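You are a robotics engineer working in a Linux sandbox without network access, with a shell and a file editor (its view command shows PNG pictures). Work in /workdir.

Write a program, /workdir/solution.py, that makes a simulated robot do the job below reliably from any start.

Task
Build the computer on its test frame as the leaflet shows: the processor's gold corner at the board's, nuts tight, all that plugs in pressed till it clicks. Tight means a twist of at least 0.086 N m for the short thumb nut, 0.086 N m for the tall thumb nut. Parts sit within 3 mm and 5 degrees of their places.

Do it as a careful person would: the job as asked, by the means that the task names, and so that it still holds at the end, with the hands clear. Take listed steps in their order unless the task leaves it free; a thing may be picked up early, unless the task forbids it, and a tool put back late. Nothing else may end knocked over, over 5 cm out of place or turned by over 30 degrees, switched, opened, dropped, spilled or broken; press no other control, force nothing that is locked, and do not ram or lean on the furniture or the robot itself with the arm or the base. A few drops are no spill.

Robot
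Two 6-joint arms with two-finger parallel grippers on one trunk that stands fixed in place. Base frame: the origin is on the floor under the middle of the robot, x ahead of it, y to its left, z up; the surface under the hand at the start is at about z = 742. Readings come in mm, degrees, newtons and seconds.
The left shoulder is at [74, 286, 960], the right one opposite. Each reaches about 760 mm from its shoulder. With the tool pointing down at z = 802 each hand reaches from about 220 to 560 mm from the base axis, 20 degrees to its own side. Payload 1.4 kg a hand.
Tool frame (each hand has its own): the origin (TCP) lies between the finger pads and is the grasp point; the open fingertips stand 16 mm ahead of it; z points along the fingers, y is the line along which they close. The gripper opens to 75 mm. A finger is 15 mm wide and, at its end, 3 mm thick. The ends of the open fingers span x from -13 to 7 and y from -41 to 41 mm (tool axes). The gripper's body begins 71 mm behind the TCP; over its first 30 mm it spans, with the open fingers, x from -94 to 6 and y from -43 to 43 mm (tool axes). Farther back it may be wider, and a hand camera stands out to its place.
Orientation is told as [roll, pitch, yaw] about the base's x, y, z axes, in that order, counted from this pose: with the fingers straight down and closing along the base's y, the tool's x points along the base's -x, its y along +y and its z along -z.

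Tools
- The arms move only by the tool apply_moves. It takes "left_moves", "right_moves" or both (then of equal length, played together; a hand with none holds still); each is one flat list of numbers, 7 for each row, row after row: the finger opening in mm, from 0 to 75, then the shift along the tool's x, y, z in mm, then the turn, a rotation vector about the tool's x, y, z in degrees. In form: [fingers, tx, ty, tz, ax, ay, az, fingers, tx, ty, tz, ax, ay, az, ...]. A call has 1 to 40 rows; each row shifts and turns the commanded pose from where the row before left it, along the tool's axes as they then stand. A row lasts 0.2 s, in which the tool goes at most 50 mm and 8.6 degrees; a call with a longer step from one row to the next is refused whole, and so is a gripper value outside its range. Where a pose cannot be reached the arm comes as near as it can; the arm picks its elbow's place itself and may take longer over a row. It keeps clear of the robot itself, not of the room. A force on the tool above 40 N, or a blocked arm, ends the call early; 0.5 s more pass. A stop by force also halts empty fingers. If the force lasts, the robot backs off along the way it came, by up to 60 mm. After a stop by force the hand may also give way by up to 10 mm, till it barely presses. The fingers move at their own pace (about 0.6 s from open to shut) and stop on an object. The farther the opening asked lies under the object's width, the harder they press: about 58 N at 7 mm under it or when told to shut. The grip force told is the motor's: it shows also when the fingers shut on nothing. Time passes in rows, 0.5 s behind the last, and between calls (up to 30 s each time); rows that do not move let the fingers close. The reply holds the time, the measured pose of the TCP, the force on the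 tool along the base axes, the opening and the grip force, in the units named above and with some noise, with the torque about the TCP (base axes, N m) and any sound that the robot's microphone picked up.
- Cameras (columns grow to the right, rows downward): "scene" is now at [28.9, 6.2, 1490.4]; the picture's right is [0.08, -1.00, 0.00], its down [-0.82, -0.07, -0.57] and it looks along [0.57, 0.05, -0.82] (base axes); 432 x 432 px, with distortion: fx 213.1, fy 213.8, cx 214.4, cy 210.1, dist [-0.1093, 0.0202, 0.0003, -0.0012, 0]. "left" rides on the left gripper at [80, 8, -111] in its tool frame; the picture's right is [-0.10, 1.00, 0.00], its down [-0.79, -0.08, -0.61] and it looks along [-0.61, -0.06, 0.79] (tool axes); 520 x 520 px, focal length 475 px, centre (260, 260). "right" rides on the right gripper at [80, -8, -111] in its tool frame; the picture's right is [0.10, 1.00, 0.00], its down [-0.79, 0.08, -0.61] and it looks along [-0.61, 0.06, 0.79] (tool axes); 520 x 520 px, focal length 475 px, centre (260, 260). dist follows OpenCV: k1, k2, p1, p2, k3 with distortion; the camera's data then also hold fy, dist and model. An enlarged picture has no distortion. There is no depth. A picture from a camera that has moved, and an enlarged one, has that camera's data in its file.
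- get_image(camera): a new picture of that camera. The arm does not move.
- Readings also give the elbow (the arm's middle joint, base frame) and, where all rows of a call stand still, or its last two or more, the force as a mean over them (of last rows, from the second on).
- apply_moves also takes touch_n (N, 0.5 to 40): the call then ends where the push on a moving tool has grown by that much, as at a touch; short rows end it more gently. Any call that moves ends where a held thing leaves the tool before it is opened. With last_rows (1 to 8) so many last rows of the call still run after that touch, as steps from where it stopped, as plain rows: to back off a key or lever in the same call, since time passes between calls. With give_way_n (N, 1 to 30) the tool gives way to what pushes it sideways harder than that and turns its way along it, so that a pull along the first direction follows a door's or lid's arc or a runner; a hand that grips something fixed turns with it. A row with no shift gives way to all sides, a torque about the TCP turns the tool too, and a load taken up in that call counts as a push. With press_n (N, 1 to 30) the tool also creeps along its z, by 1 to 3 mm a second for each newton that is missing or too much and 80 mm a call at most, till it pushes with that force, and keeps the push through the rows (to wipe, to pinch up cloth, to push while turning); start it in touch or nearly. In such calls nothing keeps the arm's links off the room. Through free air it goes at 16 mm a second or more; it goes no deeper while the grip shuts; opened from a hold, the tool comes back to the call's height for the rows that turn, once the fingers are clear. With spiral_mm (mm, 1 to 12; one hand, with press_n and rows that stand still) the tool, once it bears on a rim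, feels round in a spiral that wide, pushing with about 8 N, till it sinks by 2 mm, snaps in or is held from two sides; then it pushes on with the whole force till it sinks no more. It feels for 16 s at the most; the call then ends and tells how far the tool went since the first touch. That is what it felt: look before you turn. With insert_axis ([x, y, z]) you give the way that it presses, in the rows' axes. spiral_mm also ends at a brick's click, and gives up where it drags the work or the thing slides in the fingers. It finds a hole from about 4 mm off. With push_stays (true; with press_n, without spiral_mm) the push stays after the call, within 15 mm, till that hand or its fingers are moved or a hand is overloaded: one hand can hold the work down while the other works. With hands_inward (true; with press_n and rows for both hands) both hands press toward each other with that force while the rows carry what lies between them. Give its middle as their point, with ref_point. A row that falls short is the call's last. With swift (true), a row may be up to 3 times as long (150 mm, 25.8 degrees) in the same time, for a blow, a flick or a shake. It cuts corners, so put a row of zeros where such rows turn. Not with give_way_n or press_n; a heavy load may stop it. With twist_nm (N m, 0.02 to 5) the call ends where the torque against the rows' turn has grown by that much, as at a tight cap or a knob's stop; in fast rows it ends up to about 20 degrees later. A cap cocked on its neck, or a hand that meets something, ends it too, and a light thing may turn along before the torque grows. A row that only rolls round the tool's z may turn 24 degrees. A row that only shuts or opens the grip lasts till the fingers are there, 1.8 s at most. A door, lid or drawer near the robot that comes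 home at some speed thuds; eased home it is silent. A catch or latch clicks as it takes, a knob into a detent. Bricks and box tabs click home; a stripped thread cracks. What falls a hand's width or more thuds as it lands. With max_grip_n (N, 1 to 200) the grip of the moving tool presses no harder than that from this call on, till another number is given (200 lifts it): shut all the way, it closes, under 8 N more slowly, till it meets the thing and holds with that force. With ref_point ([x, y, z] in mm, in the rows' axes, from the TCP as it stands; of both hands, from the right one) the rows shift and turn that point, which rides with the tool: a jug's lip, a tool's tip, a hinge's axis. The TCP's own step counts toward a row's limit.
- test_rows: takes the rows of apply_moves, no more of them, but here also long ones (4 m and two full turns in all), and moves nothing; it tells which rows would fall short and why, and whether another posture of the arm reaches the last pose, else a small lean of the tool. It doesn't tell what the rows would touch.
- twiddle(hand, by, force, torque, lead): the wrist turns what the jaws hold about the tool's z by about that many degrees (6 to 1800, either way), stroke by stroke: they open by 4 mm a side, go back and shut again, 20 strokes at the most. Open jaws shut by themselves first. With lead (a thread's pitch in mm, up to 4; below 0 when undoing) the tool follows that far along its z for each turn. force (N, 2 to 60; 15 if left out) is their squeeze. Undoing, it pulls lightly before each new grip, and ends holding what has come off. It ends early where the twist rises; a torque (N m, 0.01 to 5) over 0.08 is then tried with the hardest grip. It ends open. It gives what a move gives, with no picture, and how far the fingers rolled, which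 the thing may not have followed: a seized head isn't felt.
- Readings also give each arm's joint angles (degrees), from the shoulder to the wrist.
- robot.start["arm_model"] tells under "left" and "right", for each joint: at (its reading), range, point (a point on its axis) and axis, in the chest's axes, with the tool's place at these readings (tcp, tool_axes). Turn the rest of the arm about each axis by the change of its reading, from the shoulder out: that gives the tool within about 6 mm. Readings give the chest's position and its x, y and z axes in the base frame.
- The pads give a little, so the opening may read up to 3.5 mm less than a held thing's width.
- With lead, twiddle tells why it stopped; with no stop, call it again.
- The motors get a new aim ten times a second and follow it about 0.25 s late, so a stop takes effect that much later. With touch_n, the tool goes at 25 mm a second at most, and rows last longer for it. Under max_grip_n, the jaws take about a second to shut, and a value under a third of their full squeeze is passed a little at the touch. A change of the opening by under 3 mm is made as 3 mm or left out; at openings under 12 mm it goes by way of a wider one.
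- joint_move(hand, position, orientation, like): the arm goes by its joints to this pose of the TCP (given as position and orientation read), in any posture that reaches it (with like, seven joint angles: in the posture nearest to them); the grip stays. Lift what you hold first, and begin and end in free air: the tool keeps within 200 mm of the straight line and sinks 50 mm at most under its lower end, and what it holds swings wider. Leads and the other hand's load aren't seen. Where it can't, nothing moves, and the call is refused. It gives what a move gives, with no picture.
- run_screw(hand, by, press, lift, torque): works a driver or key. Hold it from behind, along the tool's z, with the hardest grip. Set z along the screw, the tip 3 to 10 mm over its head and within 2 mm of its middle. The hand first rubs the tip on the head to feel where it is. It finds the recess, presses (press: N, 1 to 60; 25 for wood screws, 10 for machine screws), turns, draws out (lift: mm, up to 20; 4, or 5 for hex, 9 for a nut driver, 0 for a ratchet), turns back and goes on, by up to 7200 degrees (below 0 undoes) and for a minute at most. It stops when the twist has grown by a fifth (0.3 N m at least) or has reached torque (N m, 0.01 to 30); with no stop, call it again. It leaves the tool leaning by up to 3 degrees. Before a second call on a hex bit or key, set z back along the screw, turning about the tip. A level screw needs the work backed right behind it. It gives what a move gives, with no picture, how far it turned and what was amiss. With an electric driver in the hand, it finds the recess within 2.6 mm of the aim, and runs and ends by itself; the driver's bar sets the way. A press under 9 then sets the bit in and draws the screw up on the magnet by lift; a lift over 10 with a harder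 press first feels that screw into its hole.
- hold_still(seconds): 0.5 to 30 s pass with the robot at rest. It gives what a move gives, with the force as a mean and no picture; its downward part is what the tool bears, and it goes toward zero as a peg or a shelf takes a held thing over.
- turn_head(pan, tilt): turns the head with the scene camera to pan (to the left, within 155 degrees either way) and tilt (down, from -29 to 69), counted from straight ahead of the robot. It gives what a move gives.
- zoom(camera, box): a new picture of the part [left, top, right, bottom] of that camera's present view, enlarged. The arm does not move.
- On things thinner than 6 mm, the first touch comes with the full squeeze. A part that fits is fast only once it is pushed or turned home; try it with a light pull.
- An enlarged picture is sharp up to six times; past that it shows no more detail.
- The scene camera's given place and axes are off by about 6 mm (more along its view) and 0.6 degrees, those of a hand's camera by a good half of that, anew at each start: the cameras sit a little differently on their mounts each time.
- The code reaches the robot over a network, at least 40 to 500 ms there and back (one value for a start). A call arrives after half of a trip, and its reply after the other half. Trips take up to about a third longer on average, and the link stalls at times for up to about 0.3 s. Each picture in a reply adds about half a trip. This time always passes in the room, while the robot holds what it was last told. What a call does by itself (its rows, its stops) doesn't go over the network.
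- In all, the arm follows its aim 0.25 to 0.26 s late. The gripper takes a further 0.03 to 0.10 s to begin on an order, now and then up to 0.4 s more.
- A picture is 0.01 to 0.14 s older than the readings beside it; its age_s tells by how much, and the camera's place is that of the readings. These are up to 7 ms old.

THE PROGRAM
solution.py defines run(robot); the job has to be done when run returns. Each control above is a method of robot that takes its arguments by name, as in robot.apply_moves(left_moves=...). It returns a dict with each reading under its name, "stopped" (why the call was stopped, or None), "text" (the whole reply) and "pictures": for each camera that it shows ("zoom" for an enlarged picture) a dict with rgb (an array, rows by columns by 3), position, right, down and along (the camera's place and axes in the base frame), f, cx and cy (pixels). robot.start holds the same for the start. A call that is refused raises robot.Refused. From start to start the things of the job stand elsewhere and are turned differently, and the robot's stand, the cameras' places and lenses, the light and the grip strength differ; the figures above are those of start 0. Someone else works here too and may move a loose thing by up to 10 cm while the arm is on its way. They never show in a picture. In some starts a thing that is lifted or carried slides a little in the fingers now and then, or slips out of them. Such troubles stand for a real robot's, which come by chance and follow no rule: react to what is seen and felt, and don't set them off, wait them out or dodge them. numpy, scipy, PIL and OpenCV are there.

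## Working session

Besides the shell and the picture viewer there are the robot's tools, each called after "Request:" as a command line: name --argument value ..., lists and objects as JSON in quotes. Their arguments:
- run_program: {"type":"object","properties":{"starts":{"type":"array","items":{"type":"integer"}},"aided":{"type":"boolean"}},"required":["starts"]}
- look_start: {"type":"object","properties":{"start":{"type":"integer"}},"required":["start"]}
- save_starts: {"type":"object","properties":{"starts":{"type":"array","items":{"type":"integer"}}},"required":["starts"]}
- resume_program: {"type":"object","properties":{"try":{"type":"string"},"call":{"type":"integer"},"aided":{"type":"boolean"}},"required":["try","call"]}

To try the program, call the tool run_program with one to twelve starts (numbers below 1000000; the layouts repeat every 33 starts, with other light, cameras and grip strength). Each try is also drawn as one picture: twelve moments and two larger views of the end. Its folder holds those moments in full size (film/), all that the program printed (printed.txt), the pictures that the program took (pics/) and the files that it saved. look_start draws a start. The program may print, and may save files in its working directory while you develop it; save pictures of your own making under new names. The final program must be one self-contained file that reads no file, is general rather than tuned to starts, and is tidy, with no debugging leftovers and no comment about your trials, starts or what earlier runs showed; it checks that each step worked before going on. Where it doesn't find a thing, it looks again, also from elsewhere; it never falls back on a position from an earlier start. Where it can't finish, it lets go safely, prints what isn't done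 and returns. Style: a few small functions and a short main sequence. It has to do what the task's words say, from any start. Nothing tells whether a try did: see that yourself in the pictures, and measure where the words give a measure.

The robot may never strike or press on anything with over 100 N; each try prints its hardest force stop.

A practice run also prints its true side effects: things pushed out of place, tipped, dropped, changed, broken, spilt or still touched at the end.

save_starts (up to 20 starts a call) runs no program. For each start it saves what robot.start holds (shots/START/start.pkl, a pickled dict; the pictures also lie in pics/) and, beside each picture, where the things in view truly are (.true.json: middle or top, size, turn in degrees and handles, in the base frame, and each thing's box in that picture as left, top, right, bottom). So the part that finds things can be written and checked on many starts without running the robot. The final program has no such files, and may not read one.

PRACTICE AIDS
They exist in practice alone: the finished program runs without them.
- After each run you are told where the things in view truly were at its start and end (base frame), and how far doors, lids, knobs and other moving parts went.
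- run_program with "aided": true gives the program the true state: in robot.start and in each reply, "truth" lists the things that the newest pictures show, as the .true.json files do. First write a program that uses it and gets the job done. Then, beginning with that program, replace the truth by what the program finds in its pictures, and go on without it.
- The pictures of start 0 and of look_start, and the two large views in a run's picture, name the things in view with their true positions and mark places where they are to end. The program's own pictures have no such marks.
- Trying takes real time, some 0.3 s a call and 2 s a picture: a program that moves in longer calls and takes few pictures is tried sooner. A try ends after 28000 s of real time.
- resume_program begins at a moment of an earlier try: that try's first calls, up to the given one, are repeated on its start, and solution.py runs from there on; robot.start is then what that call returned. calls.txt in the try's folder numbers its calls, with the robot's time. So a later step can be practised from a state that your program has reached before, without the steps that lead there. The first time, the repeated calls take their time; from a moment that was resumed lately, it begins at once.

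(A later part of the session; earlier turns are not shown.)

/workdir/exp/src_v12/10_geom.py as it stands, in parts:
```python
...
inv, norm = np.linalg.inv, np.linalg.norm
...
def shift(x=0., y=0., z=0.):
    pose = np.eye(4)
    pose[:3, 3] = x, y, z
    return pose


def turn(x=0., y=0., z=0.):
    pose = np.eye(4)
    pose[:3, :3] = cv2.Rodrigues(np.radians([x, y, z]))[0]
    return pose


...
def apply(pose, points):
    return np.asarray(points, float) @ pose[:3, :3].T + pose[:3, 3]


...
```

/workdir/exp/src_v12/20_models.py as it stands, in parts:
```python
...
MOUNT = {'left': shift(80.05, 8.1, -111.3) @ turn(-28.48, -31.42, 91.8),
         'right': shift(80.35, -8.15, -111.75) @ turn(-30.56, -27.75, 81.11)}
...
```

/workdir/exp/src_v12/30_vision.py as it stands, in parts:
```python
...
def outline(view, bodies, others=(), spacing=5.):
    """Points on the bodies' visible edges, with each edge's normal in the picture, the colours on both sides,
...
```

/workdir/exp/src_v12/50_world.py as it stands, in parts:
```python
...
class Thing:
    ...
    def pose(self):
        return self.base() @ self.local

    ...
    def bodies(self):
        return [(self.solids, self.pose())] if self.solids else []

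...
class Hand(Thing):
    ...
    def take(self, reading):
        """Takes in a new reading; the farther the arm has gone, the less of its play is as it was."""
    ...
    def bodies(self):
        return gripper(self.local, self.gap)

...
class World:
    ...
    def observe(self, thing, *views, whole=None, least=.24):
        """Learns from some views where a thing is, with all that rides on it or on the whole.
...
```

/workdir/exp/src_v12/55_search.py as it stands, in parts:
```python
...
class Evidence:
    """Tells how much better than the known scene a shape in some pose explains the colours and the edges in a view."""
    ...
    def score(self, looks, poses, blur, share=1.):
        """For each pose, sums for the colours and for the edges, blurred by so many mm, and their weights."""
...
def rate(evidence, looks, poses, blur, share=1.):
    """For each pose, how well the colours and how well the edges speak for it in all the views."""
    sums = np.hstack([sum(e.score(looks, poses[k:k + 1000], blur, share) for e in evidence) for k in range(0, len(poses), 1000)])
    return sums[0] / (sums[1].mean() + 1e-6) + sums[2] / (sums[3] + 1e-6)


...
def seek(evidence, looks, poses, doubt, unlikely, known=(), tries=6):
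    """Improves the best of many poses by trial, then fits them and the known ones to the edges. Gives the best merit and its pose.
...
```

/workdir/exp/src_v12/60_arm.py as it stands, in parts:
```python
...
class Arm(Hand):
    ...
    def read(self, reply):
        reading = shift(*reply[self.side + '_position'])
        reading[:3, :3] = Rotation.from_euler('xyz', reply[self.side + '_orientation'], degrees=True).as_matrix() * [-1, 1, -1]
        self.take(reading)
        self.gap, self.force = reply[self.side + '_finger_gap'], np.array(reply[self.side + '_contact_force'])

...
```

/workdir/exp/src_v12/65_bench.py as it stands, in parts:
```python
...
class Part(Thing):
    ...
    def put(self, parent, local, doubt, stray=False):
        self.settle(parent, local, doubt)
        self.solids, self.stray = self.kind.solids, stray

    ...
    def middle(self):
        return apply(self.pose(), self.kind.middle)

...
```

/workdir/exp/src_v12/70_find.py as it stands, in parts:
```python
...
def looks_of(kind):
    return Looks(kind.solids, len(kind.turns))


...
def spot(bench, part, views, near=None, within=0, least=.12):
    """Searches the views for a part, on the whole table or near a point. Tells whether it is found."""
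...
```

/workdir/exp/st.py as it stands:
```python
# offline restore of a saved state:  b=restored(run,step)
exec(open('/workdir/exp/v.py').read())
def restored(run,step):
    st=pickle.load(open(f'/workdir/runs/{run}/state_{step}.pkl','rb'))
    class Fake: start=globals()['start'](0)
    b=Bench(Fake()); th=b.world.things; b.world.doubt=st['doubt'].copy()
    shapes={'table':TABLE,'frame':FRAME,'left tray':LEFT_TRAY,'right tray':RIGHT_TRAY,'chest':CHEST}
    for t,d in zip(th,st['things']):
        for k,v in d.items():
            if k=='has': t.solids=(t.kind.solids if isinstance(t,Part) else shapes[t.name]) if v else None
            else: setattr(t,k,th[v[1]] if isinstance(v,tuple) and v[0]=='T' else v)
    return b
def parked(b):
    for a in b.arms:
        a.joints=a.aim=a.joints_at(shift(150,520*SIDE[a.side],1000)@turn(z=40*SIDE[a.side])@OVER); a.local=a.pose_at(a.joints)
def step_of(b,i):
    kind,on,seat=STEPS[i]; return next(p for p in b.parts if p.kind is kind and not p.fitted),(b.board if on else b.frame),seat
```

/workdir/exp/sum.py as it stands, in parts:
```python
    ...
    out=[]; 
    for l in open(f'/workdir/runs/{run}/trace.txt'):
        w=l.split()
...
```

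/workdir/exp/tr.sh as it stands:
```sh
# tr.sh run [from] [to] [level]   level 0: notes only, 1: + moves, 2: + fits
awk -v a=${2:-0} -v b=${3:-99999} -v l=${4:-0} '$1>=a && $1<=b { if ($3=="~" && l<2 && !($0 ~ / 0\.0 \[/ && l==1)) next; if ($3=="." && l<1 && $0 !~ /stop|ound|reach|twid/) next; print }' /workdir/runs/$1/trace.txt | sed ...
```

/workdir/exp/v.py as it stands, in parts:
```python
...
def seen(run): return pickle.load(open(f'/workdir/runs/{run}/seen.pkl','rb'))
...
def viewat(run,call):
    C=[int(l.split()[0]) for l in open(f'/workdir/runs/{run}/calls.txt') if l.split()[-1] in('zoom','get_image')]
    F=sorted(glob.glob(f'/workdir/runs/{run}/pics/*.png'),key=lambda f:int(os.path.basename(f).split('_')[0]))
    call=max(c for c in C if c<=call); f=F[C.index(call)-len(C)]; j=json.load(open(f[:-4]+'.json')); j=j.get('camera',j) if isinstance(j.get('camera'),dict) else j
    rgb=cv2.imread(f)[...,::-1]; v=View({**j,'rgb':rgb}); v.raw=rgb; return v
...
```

View /tmp/m.png

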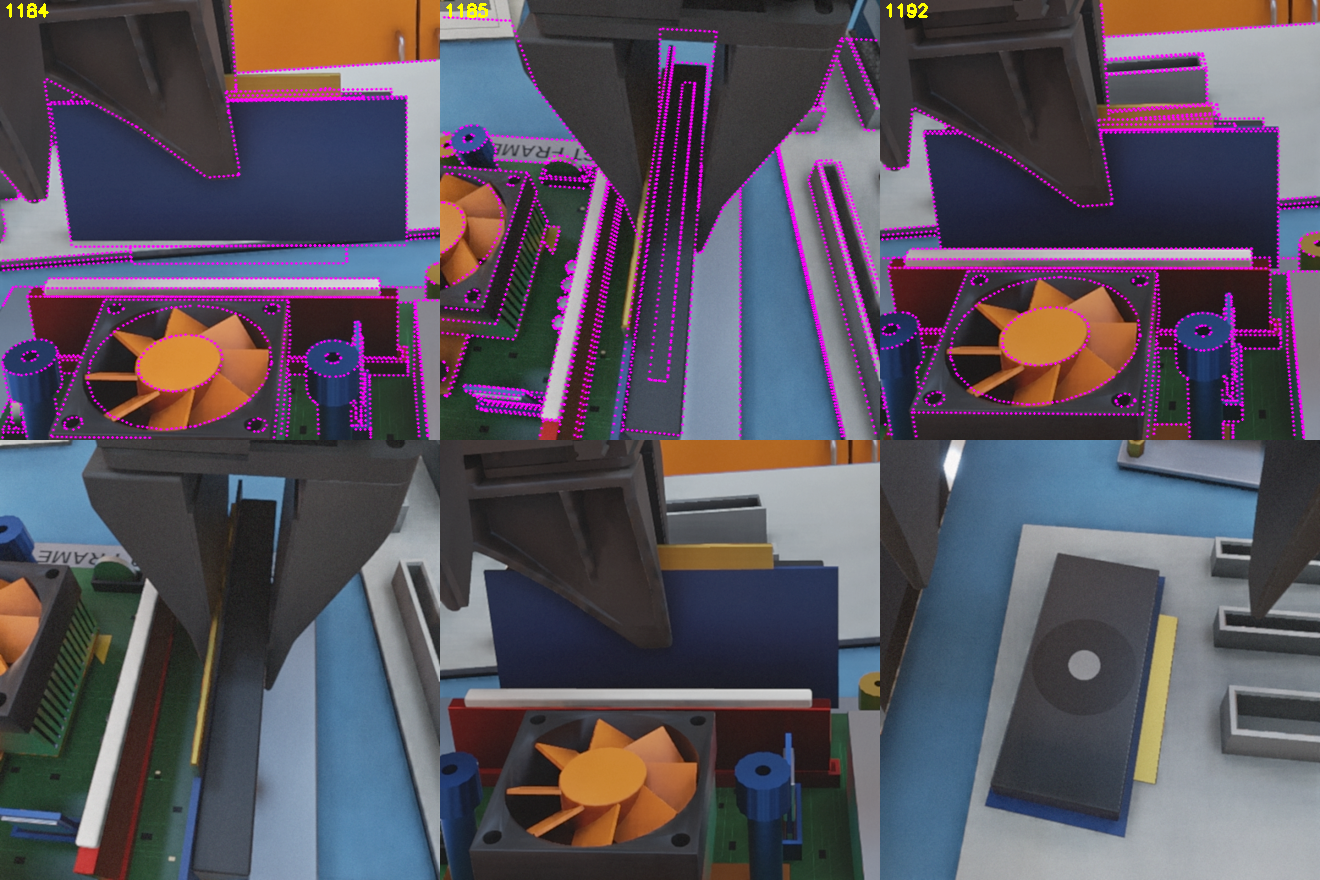

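```bash
cd /workdir; cat src/55_search.py; cat exp/v.py; W=200 bash exp/tr.sh 038_start68 1085 1150 2 | grep "graph\|way\|shove"
```

```text
# ---------------------------------------------------------------- searching for things whose place is not known

def mosaic(pictures, camera):
    """One view made of enlarged pictures of one camera."""
    views = [View(picture, camera) for picture in pictures]
    corners = np.concatenate([([(0, 0), view.size - 1] - view.centre) / view.f for view in views]) * views[0].f
    low, high = corners.min(0), corners.max(0)
    grid = np.stack(np.meshgrid(*map(np.arange, low, high)), -1) / views[0].f
    rgb = np.zeros((*grid.shape[:2], 3), np.uint8)
    for view, picture in zip(views, pictures):
        pixels = view.centre + view.f * grid
        rgb[view.shows(pixels, 0)] = read_at(picture['rgb'], pixels)[view.shows(pixels, 0)]
    return View({**pictures[0], 'rgb': rgb, 'cx': -low[0] - PIXEL, 'cy': -low[1] - PIXEL}, camera)


def find_mat(view):
    """The pose of the mat's front left corner."""
    points = np.stack(np.meshgrid(np.arange(100, 800, 2.), np.arange(-800, 800, 2.), TABLE_TOP, indexing='ij'), -1)[:, :, 0]
    red, green, blue = np.moveaxis(read_at(view.rgb, view.project(points)[0]), 2, 0)
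    mask = (blue > 1.35 * red + 5) & (green > 1.2 * red)
    mask = cv2.morphologyEx(np.uint8(mask & (blue > .6 * np.median(blue[mask]))), cv2.MORPH_OPEN, np.ones((2, 2)))
    first, last = points[mask.sum(1) > 45, 0, 0][[0, -1]]
    filled = mask[abs(points[:, 0, 0] - first - MAT_DEPTH / 2) < MAT_DEPTH / 2].sum(0) > 12
    right = np.convolve(2. * filled - 1 + filled, np.ones(MAT_WIDTH // 2), 'valid').argmax()
    return shift(first if first > CHEST_FRONT + 30 else min(first, last - MAT_DEPTH - 39), points[0, right, 1] + MAT_WIDTH, TABLE_TOP)


class Looks:
    """A shape as points on its surface, with their normals, weights and colours, and points on its edges."""

    def __init__(self, solids, folds=1):
        random, faces, seams = np.random.default_rng(0), [], []
        for solid in solids:
            hull = ConvexHull(solid.points)
            corners, ends = solid.points[hull.simplices], solid.points[solid.edges]
            area = np.cumsum(norm(np.cross(corners[:, 1] - corners[:, 0], corners[:, 2] - corners[:, 0]), axis=1) / 2)
            count = int(area[-1] ** .5 * min(2.5, 8 / len(solids) + .3)) + 1
            face = np.searchsorted(area, (np.arange(count) + .5) / count * area[-1])
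            points = (random.dirichlet(np.ones(3), count)[..., None] * corners[face]).sum(1)
            faces.append(np.c_[points, hull.equations[face, :3], np.tile([area[-1] / count, *solid.colour], (count, 1))])
            seams.append(np.c_[ends[:, 0], ends[:, 1] - ends[:, 0], solid.faces[:, 0], solid.faces[:, 1]])
        faces, seams = np.concatenate(faces), np.concatenate(seams)
        faces = random.permutation(faces[distance_to(solids, faces[:, :3] + .03 * faces[:, 3:6]) > 0])
        length = np.cumsum(norm(seams[:, 3:6], axis=1))
        seams = seams[np.searchsorted(length, np.linspace(0, length[-1], 400, endpoint=False))]
        seams[:, :3] += seams[:, 3:6] * (np.arange(400)[:, None] * .618 % 1)
        self.seams = np.float32(random.permutation(seams[distance_to(solids, seams[:, :3] + .05 * (seams[:, 6:9] + seams[:, 9:])) > 0])[:240])
        self.colours, self.which = np.unique(faces[:, 7:], axis=0, return_inverse=True)
        weights = faces[:, 6] / np.bincount(self.which, faces[:, 6])[self.which] ** .6
        self.points, self.normals = np.float32(faces[:, :3]), np.float32(faces[:, 3:6] * weights[:, None])
        self.solids, self.folds, self.size = solids, folds, norm(np.ptp(self.points, axis=0))
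        self.middle = np.r_[0, 0, self.points[:, 2].mean()] if folds > 1 else self.points.mean(0)


class Evidence:
    """Tells how much better than the known scene a shape in some pose explains the colours and the edges in a view."""

    def __init__(self, view, scene):
        self.view, self.scene, self.maps = view, scene, {}
        pixels = np.stack(np.meshgrid(*(np.arange(0., n, 2) for n in view.size)), -1)
        self.depth, owner, colour = (v.reshape(*pixels.shape[:2], *v.shape[1:]) for v in cast(view, scene, pixels.reshape(-1, 2)))
        seen, self.mm = view.rgb[::2, ::2], view.f / np.median(self.depth[owner >= 0]) / 2
        light = (colour.sum(2) > 300) & (colour[..., 2] > 150) & (seen.sum(2) > 0)
        self.seen = seen * np.clip(np.median(colour[light].sum(1) / seen[light].sum(1)), .7, 1.7) if light.sum() > 99 else seen
        points = view.pose[:3, 3] + view.rays(pixels) * self.depth[..., None]
        shade = Heights([body for body in scene if body[0] not in (PALM, *FINGERS)]).at(points, 6) > points[..., 2] + 3
        match = np.maximum(colour_match(self.seen, colour), shade * colour_match(self.seen, colour * .35))
        self.explained = np.where(seen.sum(2) == 0, 1, np.where(owner < 0, .5, match))
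        known = cv2.morphologyEx(np.float32(colour), cv2.MORPH_GRADIENT, np.ones((3, 3))).max(2) > 15
        self.edges = orientation_field(view, 1.)[::2, ::2] * np.float32(1 - .8 * known)[..., None]
        stripes = (norm(cv2.GaussianBlur(self.edges, (0, 0), max(2 * self.mm, 3)), axis=2) / .35) ** 4
        self.edges, self.explained = self.edges / (1 + stripes[..., None]), self.explained / (1 + stripes)
        self.seen += (cv2.GaussianBlur(self.seen, (0, 0), 1.2 * self.mm) - self.seen) * (stripes / (1 + stripes))[..., None]

    def colours(self, looks):
        """For each colour of a shape, how well it suits each pixel: in itself and against the known scene, taken together."""
        if looks not in self.maps:
            self.maps[looks] = np.float32([colour_match(self.seen, colour * .9) - .7 * self.explained for colour in looks.colours])
        return self.maps[looks]

    def cells(self, local):
        """For points in the camera's axes, their cells in the maps and whether they are in sight."""
        u, v = ((self.view.centre[k] + self.view.f * local[k] / np.maximum(local[2], 1)) / 2 + .5 for k in (0, 1))
        inside = (u >= 0) & (v >= 0) & (u < self.depth.shape[1]) & (v < self.depth.shape[0])
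        cells = np.int32(v * inside) * self.depth.shape[1] + np.int32(u * inside)
        return cells, inside & (local[2] < self.depth.ravel()[cells] + 4)

    def suggests(self, looks, points):
        """How much unexplained colour of the shape, and how many unexplained edges, there are round each point."""
        cells, seen = self.cells(apply(inv(self.view.pose), points + 8 * Z).T)
        odd = (self.colours(looks).max(0) - .3 * self.explained).clip(0) + norm(self.edges, axis=2)
        return seen * cv2.blur(odd, (int(looks.size / 3 * self.mm) + 1,) * 2).ravel()[cells]

    def score(self, looks, poses, blur, share=1.):
        """For each pose, sums for the colours and for the edges, blurred by so many mm, and their weights."""
        poses = np.float32(inv(self.view.pose) @ poses)
        turns, places = poses[:, :3, :3].transpose(1, 0, 2), poses[:, :3, 3].T[..., None]
        eyes, count, seams = -(turns * places).sum(0), int(len(looks.points) * share), looks.seams[:int(len(looks.seams) * share)]

        def facing(points, normals):
            return eyes @ normals.T - (points * normals).sum(1)

        cells, seen = self.cells(turns @ looks.points[:count].T + places)
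        weight = facing(looks.points[:count], looks.normals[:count]).clip(0) / norm(eyes, axis=1, keepdims=True)
        gain = self.colours(looks).reshape(len(looks.colours), -1)[looks.which[:count], cells]
        sums = [(gain * weight * seen).sum(1), (weight * (.4 + .6 * seen)).sum(1)]
        if blur not in self.maps:
            width = max(blur * self.mm, .5)
            self.maps[blur] = cv2.GaussianBlur(self.edges, (0, 0), width).reshape(-1, 2).T * np.float32(np.hypot(1, width))
        (x, y, z), (dx, dy, dz) = local, _ = turns @ seams[:, :3].T + places, turns @ seams[:, 3:6].T
        (cells, seen), a, b = self.cells(local), y * dz - z * dy, z * dx - x * dz
        first, second = facing(seams[:, :3], seams[:, 6:9]) > 0, facing(seams[:, :3], seams[:, 9:]) > 0
        weight = (first != second) + np.float32(.5) * (first & ((seams[:, 6:9] * seams[:, 9:]).sum(1) < .7) & second)
        gain = ((self.maps[blur][0][cells] * (a * a - b * b) + self.maps[blur][1][cells] * 2 * a * b) / (a * a + b * b + 1e-3)).clip(-.3, .7)
        return np.array(sums + [(gain * weight * seen).sum(1), (weight * (.4 + .6 * seen)).sum(1)])


def rate(evidence, looks, poses, blur, share=1.):
    """For each pose, how well the colours and how well the edges speak for it in all the views."""
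    sums = np.hstack([sum(e.score(looks, poses[k:k + 1000], blur, share) for e in evidence) for k in range(0, len(poses), 1000)])
    return sums[0] / (sums[1].mean() + 1e-6) + sums[2] / (sums[3] + 1e-6)


def jitter(random, poses, pivot, doubt):
    """The poses, each shifted and turned at random about a point of the shape."""
    steps, places = random.normal(size=(len(poses), 6)) * doubt, poses[:, :3, :3] @ pivot + poses[:, :3, 3]
    moved = poses.copy()
    moved[:, :3, :3] = Rotation.from_rotvec(steps[:, 3:], degrees=True).as_matrix() @ poses[:, :3, :3]
    moved[:, :3, 3] = places + steps[:, :3] - moved[:, :3, :3] @ pivot
    return moved


def distinct(poses, scores, looks, gap, count):
    """The best poses, no two of which are alike, and not all in one neighbourhood."""
    poses, scores, chosen = poses[np.argsort(-scores)[:3000]], -np.sort(-scores)[:3000], []
    marks = poses[:, :3, :3] @ (looks.middle + looks.size / 4 * np.r_[[Z, -Z]]).T + poses[:, :3, 3:]
    while len(chosen) < count and scores.max() > -np.inf:
        k = scores.argmax()
        chosen.append(poses[k])
        spin = abs(np.angle((poses[:, :3, 0] @ poses[k, :3, :2] @ [1, 1j]) ** looks.folds)) / looks.folds
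        away = norm(marks - marks[k], axis=1).max(1)
        scores = np.where(np.maximum(away, spin * looks.size / 3) > gap, scores - 2 / count * (away < 2 * looks.size), -np.inf)
    return np.array(chosen)


def seek(evidence, looks, poses, doubt, unlikely, known=(), tries=6):
    """Improves the best of many poses by trial, then fits them and the known ones to the edges. Gives the best merit and its pose.

    unlikely gives a penalty for each of some poses."""
    random, found = np.random.default_rng(0), []
    for level, (fine, count) in enumerate(((1, 150), (.6, 60), (.35, 25), (.2, tries))):
        scores = rate(evidence, looks, poses, fine * looks.size / 30, 1 if level else .35) - unlikely(poses)
        best = distinct(poses, scores, looks, looks.size / 12 + doubt[0] * (count == tries), count)
        poses = np.r_[best, jitter(random, np.repeat(best, 3000 // count, 0), looks.middle, fine * np.array(doubt))]
    for pose in [*known, *best]:
        spread, supports, sums = np.diag(np.square(doubt)) / 4, [], 0
        for e in evidence:
            pivot = apply(pose, looks.middle)
            motion, information, support = locate(e.view, [(looks.solids, pose)], e.scene, pivot, spread)
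            pose, spread = about(pivot, motion) @ pose, inv(information) + np.diag([2] * 3 + [.1] * 3)
            supports, sums = supports + list(support), sums + e.score(looks, pose[None], looks.size / 100)[:, 0]
        merit = (sums[::2] / np.maximum(sums[1::2], 1e-6)).sum() - unlikely(pose[None])[0]
        found.append((merit * sum(supports) / (len(supports) + 5), pose))
    return max(found, key=lambda f: f[0])


def favour(view, scene, solids, pose, other):
    """How much better the colours in a view suit a shape in the other pose, at each pixel where the two poses differ."""
    corners = view.project(apply(pose, np.concatenate([solid.box for solid in solids])))[0].clip(0, view.size - 1)
    pixels = np.stack(np.meshgrid(*np.linspace(corners.min(0), corners.max(0), 60).T), -1)
    (_, owner, first), (_, _, second) = (cast(view, [(solids, p), *scene], pixels.reshape(-1, 2)) for p in (pose, other))
    seen, differ = read_at(view.rgb, pixels).reshape(-1, 3), (owner == 0) & (norm(first - second, axis=1) > 80)
    border = (owner == 0) & ~differ & (cv2.dilate(np.uint8(differ).reshape(60, 60), np.ones((5, 5))).ravel() > 0)
    seen = seen * (np.median(first[border].sum(1) / (seen[border].sum(1) + 9)) if border.any() else 1)
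    return list((colour_match(seen, second) - colour_match(seen, first))[differ])


def grid(x0, x1, y0, y1, step, z=0.):
    return np.stack(np.meshgrid(np.arange(x0, x1, step), np.arange(y0, y1, step), z), -1).reshape(-1, 3)
# offline helpers on top of the src files
import sys,pickle,glob,time,json,os
sys.path.insert(0,'/workdir/exp')
for _f in sorted(glob.glob('/workdir/src/[1-8]*.py')): exec(compile(open(_f).read(),_f,'exec'))
np.set_printoptions(precision=2,suppress=True,linewidth=200)
def load(run): return pickle.load(open(f'/workdir/runs/{run}/log.pkl','rb'))
def start(s): return pickle.load(open(f'/workdir/shots/{s}/start.pkl','rb'))
def pose_rpy(p,o):
    M=shift(*p); M[:3,:3]=Rotation.from_euler('xyz',o,degrees=True).as_matrix()@np.diag([-1.,1,-1]); return M
def logviews(run):
    out=[]
    for i,e in enumerate(load(run)):
        if e['name'] in('get_image','zoom') and e['args']['camera']!='scene':
            v=View(list(e['r']['pictures'].values())[0]); v.side=e['args']['camera']; s=e['state']; v.raw=list(e['r']['pictures'].values())[0]['rgb']
            v.gap=s[v.side+'_finger_gap']; v.q=np.array(s[v.side+'_joint angles'])[[0,1,3,4,5,6]]; v.i=i; v.zoomed=e['name']=='zoom'; v.run=run
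            v.key=(run,out[-1].key[1] if v.zoomed else i); out.append(v)
    return out
def synth(v,scene,step=1):
    u=np.stack(np.meshgrid(np.arange(0,v.size[0],step),np.arange(0,v.size[1],step)),-1).astype(float)
    return cast(v,scene,u.reshape(-1,2))[2].reshape(u.shape[0],-1,3).clip(0,255).astype(np.uint8)
def draw(v,bodies,others=(),k=2,flip=True,crop=None,gamma=.75,spacing=4,size=None):
    im=getattr(v,'raw',v.rgb); im=(255*(np.float32(im)/255)**gamma).astype(np.uint8)[...,::-1]
    p=v.project(outline(v,bodies,others,spacing)[0])[0] if bodies else np.zeros((0,2))
    x0,y0,w=0,0,int(v.size[0])
    if crop is not None:
        c,w=crop; x0,y0=[int(np.clip(a-w/2,0,n-w)) for a,n in zip(c,v.size)]
    if size: k=size/w
    im=np.ascontiguousarray(im[y0:y0+w,x0:x0+w]); im=cv2.resize(im,(int(round(im.shape[1]*k)),int(round(im.shape[0]*k))),interpolation=cv2.INTER_CUBIC)
    for q in (p-[x0,y0]+.5)*k-.5: cv2.circle(im,tuple(int(a*16) for a in q),12,(255,0,255),-1,cv2.LINE_AA,4)
    return np.ascontiguousarray(im[::-1,::-1]) if flip else im
def sheet(ims,cols,path='/tmp/m.png'):
    ims=list(ims)
    while len(ims)%cols: ims.append(ims[0]*0)
    cv2.imwrite(path,np.vstack([np.hstack(ims[i:i+cols]) for i in range(0,len(ims),cols)]))
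class Light:
    def __init__(s,points,colour): s.points=np.array(points,float); s.colour=colour
    def moved(s,pose): return Light(apply(pose,s.points),s.colour)
def light(build,*a):
    global Solid
    keep,Solid=Solid,Light
    try: return build(*a)
    finally: Solid=keep
def adjust(build,P,sig,views,bodies_of,group_of,group_pose,group_sig,reaches=(6,4,3,3),others_of=lambda v:[],spacing=5):
    """build(P)->dict name->solids; bodies_of(v)->[(name,pose)] in the group frame; v.pose = group_pose[g] @ v.base"""
    names=[k for k in P if sig(k)>0]; P0=dict(P); P=dict(P); G=sorted(set(map(group_of,views))); n=len(names); tot={g:np.zeros(6) for g in G}
    for reach in reaches:
        M=build(P); pts={k:np.concatenate([s.points for s in m]) for k,m in M.items()}
        D={k:np.zeros(p.shape+(n,)) for k,p in pts.items()}; E={}
        for j,nm in enumerate(names):
            for k,m in light(build,{**P,nm:P[nm]+.01}).items(): D[k][...,j]=(np.concatenate([s.points for s in m])-pts[k])/.01
        for k,m in M.items(): E[k]=np.concatenate([s.edges+o for s,o in zip(m,np.cumsum([0]+[len(s.points) for s in m]))])
        data=[]
        for v in views:
            g=group_of(v); v.pose=group_pose[g]@v.base; bl=bodies_of(v)
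            for bi,(k,pose) in enumerate(bl):
                p,nr,col,kn,_=outline(v,[(M[k],pose)],[(M[a],b) for j,(a,b) in enumerate(bl) if j!=bi]+others_of(v),spacing)
                if len(p)<3: continue
                l=apply(inv(pose),p); A,B=pts[k][E[k][:,0]],pts[k][E[k][:,1]]; d=B-A
                t=(((l[:,None]-A)*d).sum(2)/(d*d).sum(1)).clip(0,1); e=norm(A+t[...,None]*d-l[:,None],axis=2).argmin(1); t=t[np.arange(len(e)),e][:,None,None]
                dp=(1-t)*D[k][E[k][e,0]]+t*D[k][E[k][e,1]]
                s=slopes(v,p,nr,v.pose[:3,3]); off,q=edge_evidence(v,v.project(p)[0],nr,col,kn,reach)
                data.append((G.index(g),np.c_[np.einsum('ni,nij->nj',s[:,:3]@pose[:3,:3],dp),-s],off,q))
        x=np.zeros(n+6*len(G)); pr=np.r_[[1/sig(k)**2 for k in names],np.tile(1/np.square(group_sig),len(G))]; x0=np.r_[[P[k]-P0[k] for k in names],np.concatenate([tot[g] for g in G])]
        for width in np.geomspace(reach*.6,1,5):
            H=np.diag(pr); b=-pr*x0; sup=[]
            for gi,J,off,q in data:
                ix=np.r_[:n,n+6*gi:n+6*gi+6]; w=q/(1+((off-(J@x[ix])[:,None])/width)**2)**2; be=w.argmax(1); r=np.arange(len(be)); w=w[r,be]
                W=J.T*w/(width**2*max(2,len(w)/80)); H[np.ix_(ix,ix)]+=W@J; b[ix]+=W@off[r,be]; sup.append(w)
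            x=np.linalg.solve(H,b)
        for j,k in enumerate(names): P[k]+=x[j]
        done=set()
        for v in views:
            g=group_of(v)
            if g in done: continue
            done.add(g); i=G.index(g); s=x[n+6*i:n+6*i+6]; group_pose[g]=about(v.pose[:3,3],s)@group_pose[g]; tot[g]+=s
        print('support %.3f'%np.concatenate(sup).mean(),end=' ')
    for v in views: v.pose=group_pose[group_of(v)]@v.base
    sd=np.sqrt(np.diag(inv(H))[:n]); print('\n'+' '.join('%s=%.2f(%.2f)'%(k,P[k],s) for k,s in zip(names,sd)))
    return P,tot
def rectify(views,M,xr,yr,s,grid=20,z=0):
    Xg,Yg=np.meshgrid(np.arange(xr[0],xr[1],1/s),np.arange(yr[1],yr[0],-1/s)); P=apply(M,np.stack([Xg,Yg,Xg*0+z],-1)); st=[]
    for v in views:
        u,d=v.project(P); m=v.shows(u)&(d>30)&(d<450)
        if hasattr(v,'hand'):
            k=cv2.dilate((synth(v,v.hand,4)[...,0]>0).astype(np.uint8),np.ones((7,7))); m&=read_at(k,u/4)==0
        im=read_at(v.rgb,u); im[~m]=np.nan; st.append(im)
    import warnings; warnings.simplefilter('ignore'); can=np.nan_to_num(np.nanmedian(st,0)).astype(np.uint8)[...,::-1].copy()
    for x in np.arange(np.ceil(xr[0]/grid)*grid,xr[1],grid):
        cv2.putText(can,'%d'%x,(int((x-xr[0])*s)-10,12),0,.4,(0,0,255),1)
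        for y in np.arange(np.ceil(yr[0]/grid)*grid,yr[1],grid): cv2.circle(can,(int(round((x-xr[0])*s)),int(round((yr[1]-y)*s))),1,(255,0,255),-1)
    for y in np.arange(np.ceil(yr[0]/grid)*grid,yr[1],grid): cv2.putText(can,'%d'%y,(0,int((yr[1]-y)*s)+4),0,.4,(0,0,255),1)
    return can
def plot(series,w=900,h=170,title=''):
    im=np.full((h,w,3),255,np.uint8); series=[np.asarray(s,float) for s in series]; lo,hi=min(s.min() for s in series),max(s.max() for s in series); n=max(map(len,series))
    for s,c in zip(series,[(200,0,0),(0,0,220),(0,150,0),(0,0,0),(200,0,200),(0,160,200)]):
        p=np.c_[40+np.arange(len(s))*(w-45)/max(n-1,1),h-8-(s-lo)/(hi-lo+1e-9)*(h-16)]; cv2.polylines(im,[np.int32(p*16)],False,c,1,cv2.LINE_AA,4)
    cv2.putText(im,'%.1f %s'%(hi,title),(0,14),0,.45,(0,0,0),1); cv2.putText(im,'%.1f'%lo,(0,h-4),0,.45,(0,0,0),1); im[-1]=150; return im
def seen(run): return pickle.load(open(f'/workdir/runs/{run}/seen.pkl','rb'))
SHAPES={k.name:k.solids for k,_,_ in STEPS}|{'table':TABLE,'frame':FRAME,'left tray':LEFT_TRAY,'right tray':RIGHT_TRAY,'chest':CHEST}
def viewat(run,call):
    C=[int(l.split()[0]) for l in open(f'/workdir/runs/{run}/calls.txt') if l.split()[-1] in('zoom','get_image')]
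    F=sorted(glob.glob(f'/workdir/runs/{run}/pics/*.png'),key=lambda f:int(os.path.basename(f).split('_')[0]))
    call=max(c for c in C if c<=call); f=F[C.index(call)-len(C)]; j=json.load(open(f[:-4]+'.json')); j=j.get('camera',j) if isinstance(j.get('camera'),dict) else j
    rgb=cv2.imread(f)[...,::-1]; v=View({**j,'rgb':rgb}); v.raw=rgb; return v
def shot(run,call,names=None,size=520,crop=None,marks=True):
    call=max(int(l.split()[0]) for l in open(f"/workdir/runs/{run}/calls.txt") if l.split()[-1] in("zoom","get_image") and int(l.split()[0])<=call); v=viewat(run,call); e=[e for e in seen(run)['seen'] if e['call']==call]
    if not e or not marks: return draw(v,[],size=size,crop=crop)
    e=e[-1]; v.pose=e['camera']; hands=[b for P,g in e['hands'] for b in gripper(P,g)]
    B=[(SHAPES[n],P) for n,P in e['poses'] if n not in('table','chest') and (names is None or n in names)]; O=[(SHAPES[n],P) for n,P in e['poses'] if names is not None and n not in names]
    im=draw(v,B+(hands if names is None else []),O+(hands if names is not None else []),size=size,crop=crop,spacing=6); cv2.putText(im,str(call),(4,16),0,.55,(0,255,255),2); return im
_View=View
class _Cam:
    def __init__(s,p): s.p=p
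    def pose(s): return s.p
class View(_View):
    def __init__(s,picture,camera=None):
        _View.__init__(s,picture,camera if hasattr(camera,'pose') else _Cam(camera))
        if s.pose is None: s.pose=s.told
1088 t2230 ~ 1088 graphics card 0.30 [0.4 0 -1 -0.1 2 -0] 0.3s
1099 t2248 ~ 1099 graphics card 0.65 [-0.1 0.6 -0.3 -0.1 -0.2 -0.2] 0.1s
1099 t2248 way [('left', (56.6), array([-21.2, 39.9, 38.3]), 35)] 14.37 [195.5 -295 749.3]
1102 t2270 ~ 1102 graphics card 0.38 [0 -0.6 0.4 0.4 0.1 0.2] 0.4s
1104 t2273 ~ 1104 graphics card 0.32 [-0.1 -0.2 -0.5 0.1 0 -0] 0.3s
1107 t2275 ~ 1107 graphics card 0.35 [-2.6 1.2 3.1 0.7 -1 0.9] 0.3s
1113 t2288 ~ 1113 graphics card 0.16! [0 0 0 0 0 0] 0.3s
1126 t2322 ~ 1126 graphics card 0.44 [-0.1 0.1 0.5 0.9 0 0.3] 0.1s
1126 t2322 shove 1.63 25
1130 t2338 ~ 1130 graphics card 0.36 [0.9 0.7 0.4 0.1 -0.1 -0.2] 0.2s
1146 t2366 ~ 1146 graphics card 0.52 [-2.5 -0.3 -0.8 0.1 0.9 -0.3] 0.1s
1146 t2366 way [('left', (56.6), array([-21.1, 38.2, 38.3]), 31), ('right', (14.5), array([-6.3, -1.2, 52.2]), 91)] 6.47 [365 -95 764.5]
```

```bash
cd /workdir; cat src/30_vision.py; sed -n 1,30p src/20_models.py
```

```text
# ---------------------------------------------------------------- seeing: shapes fitted to the edges in pictures

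class View:
    """A picture with its camera, that camera's pose and the pose that the robot tells for it."""

    def __init__(self, picture, camera):
        u, _, v = np.linalg.svd(np.stack([picture[k] for k in ('right', 'down', 'along')], 1))
        self.told = shift(*picture['position'])
        self.told[:3, :3] = u @ v
        self.camera, self.pose, self.placed = camera, camera.pose(), False
        self.f, self.centre = picture['f'], np.array([picture['cx'], picture['cy']]) + PIXEL
        self.rgb = cv2.GaussianBlur(np.float32(picture['rgb']), (0, 0), .7)
        self.size = np.array(self.rgb.shape[1::-1])

    def project(self, points):
        p = (points - self.pose[:3, 3]) @ self.pose[:3, :3]
        return self.centre + self.f * p[..., :2] / np.maximum(p[..., 2:], 1.), p[..., 2]

    def rays(self, pixels):
        flat = (np.asarray(pixels) - self.centre) / self.f
        return np.concatenate([flat, np.ones_like(flat[..., :1])], -1) @ self.pose[:3, :3].T

    def on_level(self, pixels, z):
        rays = self.rays(pixels)
        return self.pose[:3, 3] + rays * (z - self.pose[2, 3]) / rays[..., 2:]

    def shows(self, pixels, margin=2):
        return ((pixels > margin) & (pixels < self.size - 1 - margin)).all(-1)


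PIXEL = -.5


def read_at(image, pixels):
    return cv2.remap(image, np.float32(pixels), None, cv2.INTER_LINEAR, borderMode=cv2.BORDER_REPLICATE)


def cast(view, scene, pixels):
    """Depth, number of the body and colour that the scene, a list of (solids, pose), shows at these pixels."""
    rays = view.rays(pixels)
    nearness, owner, colour = np.zeros(len(rays)), np.full(len(rays), -1), np.zeros((len(rays), 3))
    for number, (solids, pose) in enumerate(scene):
        eye, local = apply(inv(pose), view.pose[:3, 3]), rays @ pose[:3, :3]
        corners, depth = view.project(apply(pose, [solid.box for solid in solids]))
        low, high, cut = corners.min(1), corners.max(1), depth.min(1) <= 1
        overlaps = ((low <= pixels.max(0)) & (high >= pixels.min(0))).all(1)
        for k in np.flatnonzero((depth.max(1) > 1) & (cut | overlaps)):
            solid, (u, v) = solids[k], pixels.T
            chosen = np.flatnonzero(cut[k] | (u >= low[k, 0]) & (u <= high[k, 0]) & (v >= low[k, 1]) & (v <= high[k, 1]))
            side = solid.planes[:, :3] @ eye + solid.planes[:, 3] + 1e-9
            if not len(chosen) or side.max() < 0:
                continue
            w = -(solid.planes[:, :3] / side[:, None]) @ local[chosen].T
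            front = w[side > 0]
            hit = front.min(0) > np.maximum(w[side < 0].max(0), nearness[chosen])
            up = (solid.planes[side > 0, :3] @ pose[2, :3])[front[:, hit].argmin(0)]
            chosen = chosen[hit]
            nearness[chosen], owner[chosen] = front[:, hit].min(0), number
            colour[chosen] = solid.colour * (.7 + .3 * up[:, None])
    return 1 / np.maximum(nearness, 1e-5), owner, colour


def outline(view, bodies, others=(), spacing=5.):
    """Points on the bodies' visible edges, with each edge's normal in the picture, the colours on both sides,
    whether both are known, and whether the normal points out of the body (1), into it (-1) or neither."""
    ends, who = [], []
    for number, (solids, pose) in enumerate(bodies):
        eye = apply(inv(pose), view.pose[:3, 3])
        for solid in solids:
            edge = solid.points[solid.edges]
            front = (solid.faces * (eye - edge[:, :1])).sum(2) > 0
            sharp = (solid.faces[:, 0] * solid.faces[:, 1]).sum(1) < .7
            keep = (front[:, 0] != front[:, 1]) | (front[:, 0] & sharp)
            ends.append(apply(pose, edge[keep]))
            who += [number] * keep.sum()
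    ends, who = np.concatenate(ends), np.array(who)
    depth, span = np.maximum(view.project(ends)[1].mean(1), 60), ends[:, 1] - ends[:, 0]
    count = np.cumsum((norm(np.cross(span, unit(ends.mean(1) - view.pose[:3, 3])), axis=1) + .1 * norm(span, axis=1)) * view.f / depth / spacing)
    marks = np.arange(.5, count[-1])
    index = np.searchsorted(count, marks)
    part = 1 - (count[index] - marks) / np.diff(count, prepend=0)[index]
    points = ends[index, 0] + part[:, None] * span[index]
    pixels, depth = view.project(points)
    tangent = view.project(points + .1 * unit(span[index]))[0] - pixels
    keep = view.shows(pixels) & (depth > 20) & (norm(tangent, axis=1) > .03 * view.f / np.maximum(depth, 20))
    if not keep.any():
        return np.zeros((0, 3)), np.zeros((0, 2)), np.zeros((2, 0, 3)), np.zeros(0, bool), np.zeros(0)
    points, pixels, depth, who = points[keep], pixels[keep], depth[keep], who[index][keep]
    normals = unit(tangent[keep])[:, ::-1] * [1, -1]
    far, owner, colour = (v.reshape(2, len(points), *v.shape[1:]) for v in cast(
        view, list(bodies) + list(others), np.concatenate([pixels - 1.2 * normals, pixels + 1.2 * normals])))
    slack = 1 + 6 * depth / view.f
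    hidden = (far < depth - 3 * slack).any(0) | ((owner != who) & (owner >= 0) & (far < depth - slack)).any(0)
    inside = (owner == who) & (abs(far - depth) < 3 * slack)
    keep = ~hidden & inside.any(0) & (norm(colour[1] - colour[0], axis=1) > 8)
    return points[keep], normals[keep], colour[:, keep], (owner >= 0).all(0)[keep], [1., -1] @ inside[:, keep]


def edge_evidence(view, pixels, normals, colours, known, reach):
    """Along each normal, the offsets of the picture's edges and how well each suits the expected colours."""
    offsets = np.arange(-reach - 2., reach + 3)
    strip = read_at(view.rgb, pixels[:, None] + offsets[:, None] * normals[:, None])
    change = (strip[:, 2:] - strip[:, :-2]) / (12 + (strip[:, 2:] + strip[:, :-2]).mean(2, keepdims=True) * .06)
    expected = unit(colours[1] - colours[0])[:, None]
    size, fitting = norm(change, axis=2), (change * expected).sum(2)
    strength = np.where(known[:, None], np.maximum(.7 * fitting + .3 * size, .25 * size), size)
    before, here, after = strength[:, :-2], strength[:, 1:-1], strength[:, 2:]
    peak = (here > before) & (here >= after)
    fine = .5 * (after - before) / np.maximum(2 * here - before - after, 1e-6)
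    return offsets[2:-2] + peak * fine, peak * here ** 2 / (here ** 2 + .5)


def slopes(view, points, normals, pivot):
    """How far each edge moves in the picture per mm of shift and per degree of turn about the pivot."""
    pixels, depth = view.project(points)
    push = np.c_[view.f * normals, -((pixels - view.centre) * normals).sum(1)] / depth[:, None] @ view.pose[:3, :3].T
    return np.c_[push, np.radians(np.cross(points - pivot, push))]


def fit(view, bodies, others, pivot, spread, reaches, start, spacing):
    """The motion about the pivot that lays the bodies on their edges, its information matrix and each edge's support.

    The spread is the covariance of that motion beforehand. The bodies may look a little thicker or thinner than they are.
    An edge's support counts the more, the fewer edges run as it does."""
    prior = np.diag([0] * 6 + [.25 ** -2]) + np.pad(inv(spread), (0, 1))
    total, information, support = np.zeros(6) if start is None else start, prior, np.zeros(0)
    for reach in reaches:
        motion = about(pivot, total)
        points, normals, colours, known, outward = outline(view, [(s, motion @ p) for s, p in bodies], others, spacing)
        if len(points) < 5:
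            return total, inv(spread), np.zeros(0)
        pixels, depth = view.project(points)
        slope = np.c_[slopes(view, points, normals, pivot + total[:3]), outward * view.f / depth]
        offsets, quality = edge_evidence(view, pixels, normals, colours, known, reach)
        step, rows = np.zeros(7), np.arange(len(points))
        for width in np.geomspace(reach * .7, max(1., reach / 5), 8):
            weight = quality / (1 + ((offsets - (slope @ step)[:, None]) / width) ** 2) ** 2
            best = weight.argmax(1)
            support = weight[rows, best]
            weighted = slope.T * support / (width ** 2 * max(2, len(rows) / 100))
            information = weighted @ slope + prior
            step = np.linalg.solve(information, weighted @ offsets[rows, best] - prior[:, :6] @ total)
        total = np.r_[total[:3] + step[:3], turn_of(turn(*step[3:6]) @ turn(*total[3:]))]
    rarity = ((abs(normals @ normals[::3].T) > .92).sum(1) + 2) ** -.5
    return total, inv(inv(information)[:6, :6]), support * rarity / rarity.mean()


def orientation_field(view, blur):
    """Per pixel, the doubled angle of the edge there as a vector that is the longer the clearer the edge."""
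    gx, gy = (cv2.Sobel(view.rgb, cv2.CV_32F, *d) / (48 + .24 * view.rgb.mean(2, keepdims=True)) for d in ((1, 0), (0, 1)))
    xx, yy, xy = (gx * gx).sum(2), (gy * gy).sum(2), (gx * gy).sum(2)
    return cv2.GaussianBlur(np.dstack([xx - yy, 2 * xy]) / (xx + yy + 1)[..., None], (0, 0), blur)


def colour_match(seen, expected):
    """From 0 to 1, how well colours agree when light and shade are allowed for."""
    seen, expected = np.log(seen + 25), np.log(expected + 25)
    gap = seen - expected
    level = gap.mean(-1)
    return np.exp(-((gap - level[..., None]) ** 2).sum(-1) / .12 - level ** 2 / .5)


def slide(field, pixels, weights, reach):
    """The mean of weights times field over the pixels, for every shift of them by up to reach."""
    padded = np.pad(field, ((reach, reach), (reach, reach), (0, 0)))
    total = np.zeros((2 * reach + 1, 2 * reach + 1), np.float32)
    for (u, v), w in zip(np.rint(pixels).astype(int), np.float32(weights)):
        total += padded[v:v + 2 * reach + 1, u:u + 2 * reach + 1] @ w
    return total / max(len(pixels), 1)


def candidates(view, points, normals, pivot, spread, reach, count):
    """The likeliest motions about the pivot, from sliding these edges over the picture and turning them as is most in doubt."""
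    field, found = orientation_field(view, 2.), []
    slope = np.array([slopes(view, points, np.tile(d, (len(points), 1)), pivot) for d in np.eye(2)])
    slope, warp = np.concatenate(slope), np.concatenate(slope - slope.mean(1, keepdims=True))
    gain = np.linalg.solve(slope.T @ slope / len(slope) + inv(spread), slope.T / len(slope))
    root = np.linalg.cholesky(spread)
    _, sizes, modes = np.linalg.svd(warp @ root / len(points) ** .5, full_matrices=False)
    notch, turns = root @ modes[0] * 6 / sizes[0], min(int(sizes[0] / 2.4 + .5), 12)
    for start in notch * np.arange(-turns, turns + 1)[:, None]:
        pixels = view.project(apply(about(pivot, start), points))[0]
        seen = view.shows(pixels)
        x, y = (normals[seen] @ turn(z=-start[3:] @ view.pose[:3, 2])[:2, :2]).T
        score = slide(field, pixels[seen], np.c_[x * x - y * y, 2 * x * y], reach)
        for v, u in np.argwhere((score == cv2.dilate(score, np.ones((9, 9)))) & (score > max(.6 * score.max(), 0))):
            step = start + gain @ np.repeat([u - reach, v - reach], len(points))
            found.append((score[v, u] * (1 - .3 * np.hypot(u - reach, v - reach) ** 2 / reach ** 2), step))
    return [step for _, step in sorted(found, key=lambda f: -f[0])[:count]]


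def locate(view, bodies, others, pivot, spread):
    """Like fit, with a search first where the bodies may be more than a few pixels from where they are expected."""
    points, normals, *_ = outline(view, bodies, others)
    if len(points) < 6:
        return np.zeros(6), inv(spread), np.zeros(0)
    every = slice(None, None, 1 + len(points) // 250)
    slope = slopes(view, points[every], normals[every], pivot)
    reach = int(min(2.8 * np.percentile((slope @ spread * slope).sum(1), 90) ** .5, 110))
    starts = [None] + (candidates(view, points[every], normals[every], pivot, spread, reach, 3) if reach > 8 else [])
    spacing = np.clip(len(points) / 30, 2.5, 7)
    tries = [fit(view, bodies, others, pivot, spread, (8, 5), start, spacing) for start in starts]
    best = max(tries, key=lambda t: t[2].sum() / max(len(t[2]), 3.5 * len(points) / spacing) - .003 * t[0] @ inv(spread) @ t[0])
    return fit(view, bodies, others, pivot, spread, (4, 3), best[0], min(spacing, 4))


# ---------------------------------------------------------------- the things (x to the right, y to the back, as on the leaflet)

GREEN, RED, WHITE, BLACK, BLUE = (45, 105, 60), (175, 40, 35), (225, 222, 212), (42, 42, 44), (40, 75, 160)
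STEEL, BRASS, ORANGE, YELLOW = (165, 170, 175), (175, 140, 50), (215, 115, 40), (230, 205, 45)
GREY, MAT, SHADE, MIRROR = (185, 185, 187), (85, 140, 185), (9, 9, 9), (60, 95, 70)
DARK, COPPER, ZINC, TEAL, NAVY = (62, 64, 70), (205, 135, 60), (150, 152, 155), (65, 130, 135), (45, 60, 120)

HOLES = (-75.1, 75.3), (75.2, 75.3), (-63.1, -77), (45.1, -77)
SOCKET = shift(12, -11.7)
BOARD_SHAPE = (box(0, 0, 170, 170, -1.7, 0, GREEN) + sum((rod(x, y, 4.9, -1, .05, BLACK) for x, y in HOLES), [])
         + block(-42, 58, 60.4, 84.4, 0, 32.3, MIRROR) + block(-42, 58, 60.4, 84.4, 32.3, 32.8, STEEL)
         + slot(-46.1, -11.8, 8.3, 140, 0, 6, 1.7, RED) + slot(72.2, -11.8, 8.3, 140, 0, 6, 1.7, RED)
         + slot(-78.2, -7.8, 8.3, 90, 0, 7.9, 1.7, WHITE) + slot(-22, 40.3, 28.3, 7.8, 0, 6.9, 1.6, BLUE)
         + slot(-18, -73.9, 26.1, 9.1, 0, 6.9, 1.6, BLACK)
         + rod(46.1, 42.3, 10.2, 0, 1.8, WHITE) + rod(46.1, 42.3, 2.7, 1.8, 7, BRASS)
         + plate([(-20.2, -28.4), (-20.2, -44), (-4.6, -44)], 0, .1, YELLOW)
         + sum((rod(-33.1, y, 5.9, 0, 6.4, MIRROR) + rod(-33.1, y, 5.9, 6.4, 6.7, GREY) for y in (-19.8, -10.8, -1.8, 7.2)), [])
         + placed(SOCKET, box(0, 0, 44.7, 44.7, 0, 2.7, BLACK))
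         + sum((placed(SOCKET @ turn(0, 0, a), box(0, 20.8, 44.7, 3.1, 2.7, 5.3, WHITE)
                       + box(20.8, 15.1, 3.1, 8.3, 2.7, 5.3, WHITE) + box(-20.8, 15.1, 3.1, 8.3, 2.7, 5.3, WHITE)
                       + rod(0, 45, 8, 0, 6.5, MIRROR) + rod(0, 45, 8, 6.5, 6.8, STEEL) + rod(0, 45, 4, 6.8, 16.5, GREY))
                for a in (0, 180)), []))

BOARD_SEAT, SUPPLY_SEAT = shift(-38.8, 4.4, 14.5), shift(128.1, 4.9)
FRAME = (block(-153.5, 156.3, -109.8, 109.8, -2.6, 0, (150, 150, 158))
         + placed(BOARD_SEAT, sum((rod(x, y, 8.4, -14.5, -1.7, BRASS) + pin(x, y, 3.9, -1.7, top, BRASS)
                                   for (x, y), top in zip(HOLES, (7.3, 3, 3, 7.3))), []))
         + sum((rod(x, 100.1, 10.2, 0, 12.1, BRASS) + pin(x, 100.1, 5.9, 12.1, 19.3, BRASS) for x in (-144, 144)), [])
```

```bash
cd /workdir; sed -n 1138,1146p runs/038_start68/calls.txt; cat >> exp/st.py <<'E'

note=lambda *a: None
def view_of(b,run,call,arm,gap=75):
    v=viewat(run,call); arm.take(v.told@inv(MOUNT[arm.side])); arm.gap=gap; v.camera=arm.camera; v.pose=arm.camera.pose(); return v
E
cat > /tmp/t.py <<'E'
exec(open('/workdir/exp/st.py').read())
run='038_start68'; b=restored(run,13); parked(b); part,parent,seat=step_of(b,13)
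S=seen(run)['seen']; e=[e for e in S if e['call']==1146][-1]; P=e['pose']; print(P)
import re
side=[l for l in open(f'/workdir/runs/{run}/trace.txt') if l.startswith('1144 ')]; print(side)
arm=b.arms[0 if ' l n' in side[0] else 1]
close=[]
for c in (1142,1145):
    v=view_of(b,run,c,arm)
    for t in (b.frame,b.board,*b.trays):
        if len(outline(v,t.bodies(),[])[0])>150: b.world.observe(t,v)
    close.append(view_of(b,run,c+1,arm))
part.put(None,P,(3,)*6,stray=True)
looks=looks_of(part.kind); ev=[Evidence(v,b.world.bodies([part])) for v in close]
for Q in (P,P@shift(z=77)@turn(x=180)):
    print(rate(ev,looks,Q[None],looks.size/100), seek(ev,looks,Q[None],(.1,.1,.1,.1,.1,.1),lambda p:np.zeros(len(p)))[0], sum(e.score(looks,Q[None],1.5)[:,0] for e in ev))
_max=max
def max(*a,**k):
    if k.get('key') and isinstance(a[0],list) and len(a[0])==7: 
        for m,p in a[0]: print('%.3f'%m,apply(p,part.kind.middle),p[:3,2],p[2,0])
    return _max(*a,**k)
print(spot(b,part,close,part.middle(),18+part.kind.size/6))
E
python /tmp/t.py
```

```text
1138 2351.0 s apply_moves
1139 2352.5 s apply_moves
1140 2353.6 s apply_moves
1141 2358.9 s apply_moves
1142 2359.0 s get_image
1143 2359.7 s zoom
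1144 2366.3 s apply_moves
1145 2366.5 s get_image
1146 2367.1 s zoom
[[  -0.02    0.12    0.99  203.09]
 [  -0.01    0.99   -0.12 -258.92]
 [  -1.     -0.01   -0.02  748.26]
 [   0.      0.      0.      1.  ]]
["1144 t2366    . apply r n28 p[ 188.  -177.5  897.8] F[-0.2 -0.4  0.3] g75.0 right joints allow a turn about the tool's z of: [60.0, -190.0]\n"]
[0.7] 0.14250478074748898 [ 27.06  63.4   73.34 268.  ]
[0.78] 0.21504024776008823 [ 31.12  66.37  86.54 279.4 ]
0.391 [ 236.98 -261.91  755.03] [ 0.99 -0.12 -0.01] -0.9998837059362256
0.390 [ 236.99 -261.89  755.05] [ 0.99 -0.12 -0.01] -0.999873679936783
0.361 [ 247.11 -262.68  755.92] [-0.99  0.12 -0.01] -0.9999297852228868
0.118 [ 244.24 -287.4   755.93] [-0.99  0.11 -0.01] -0.9999314733949387
0.112 [ 244.3  -268.52  763.2 ] [-0.99  0.11 -0.1 ] -0.9945064203676915
0.012 [ 240.11 -261.54  762.31] [ 0.95 -0.17  0.28] -0.9532808836054489
0.371 [ 247.16 -262.76  755.8 ] [-0.99  0.12 -0.01] -0.9999293674221239
True
```

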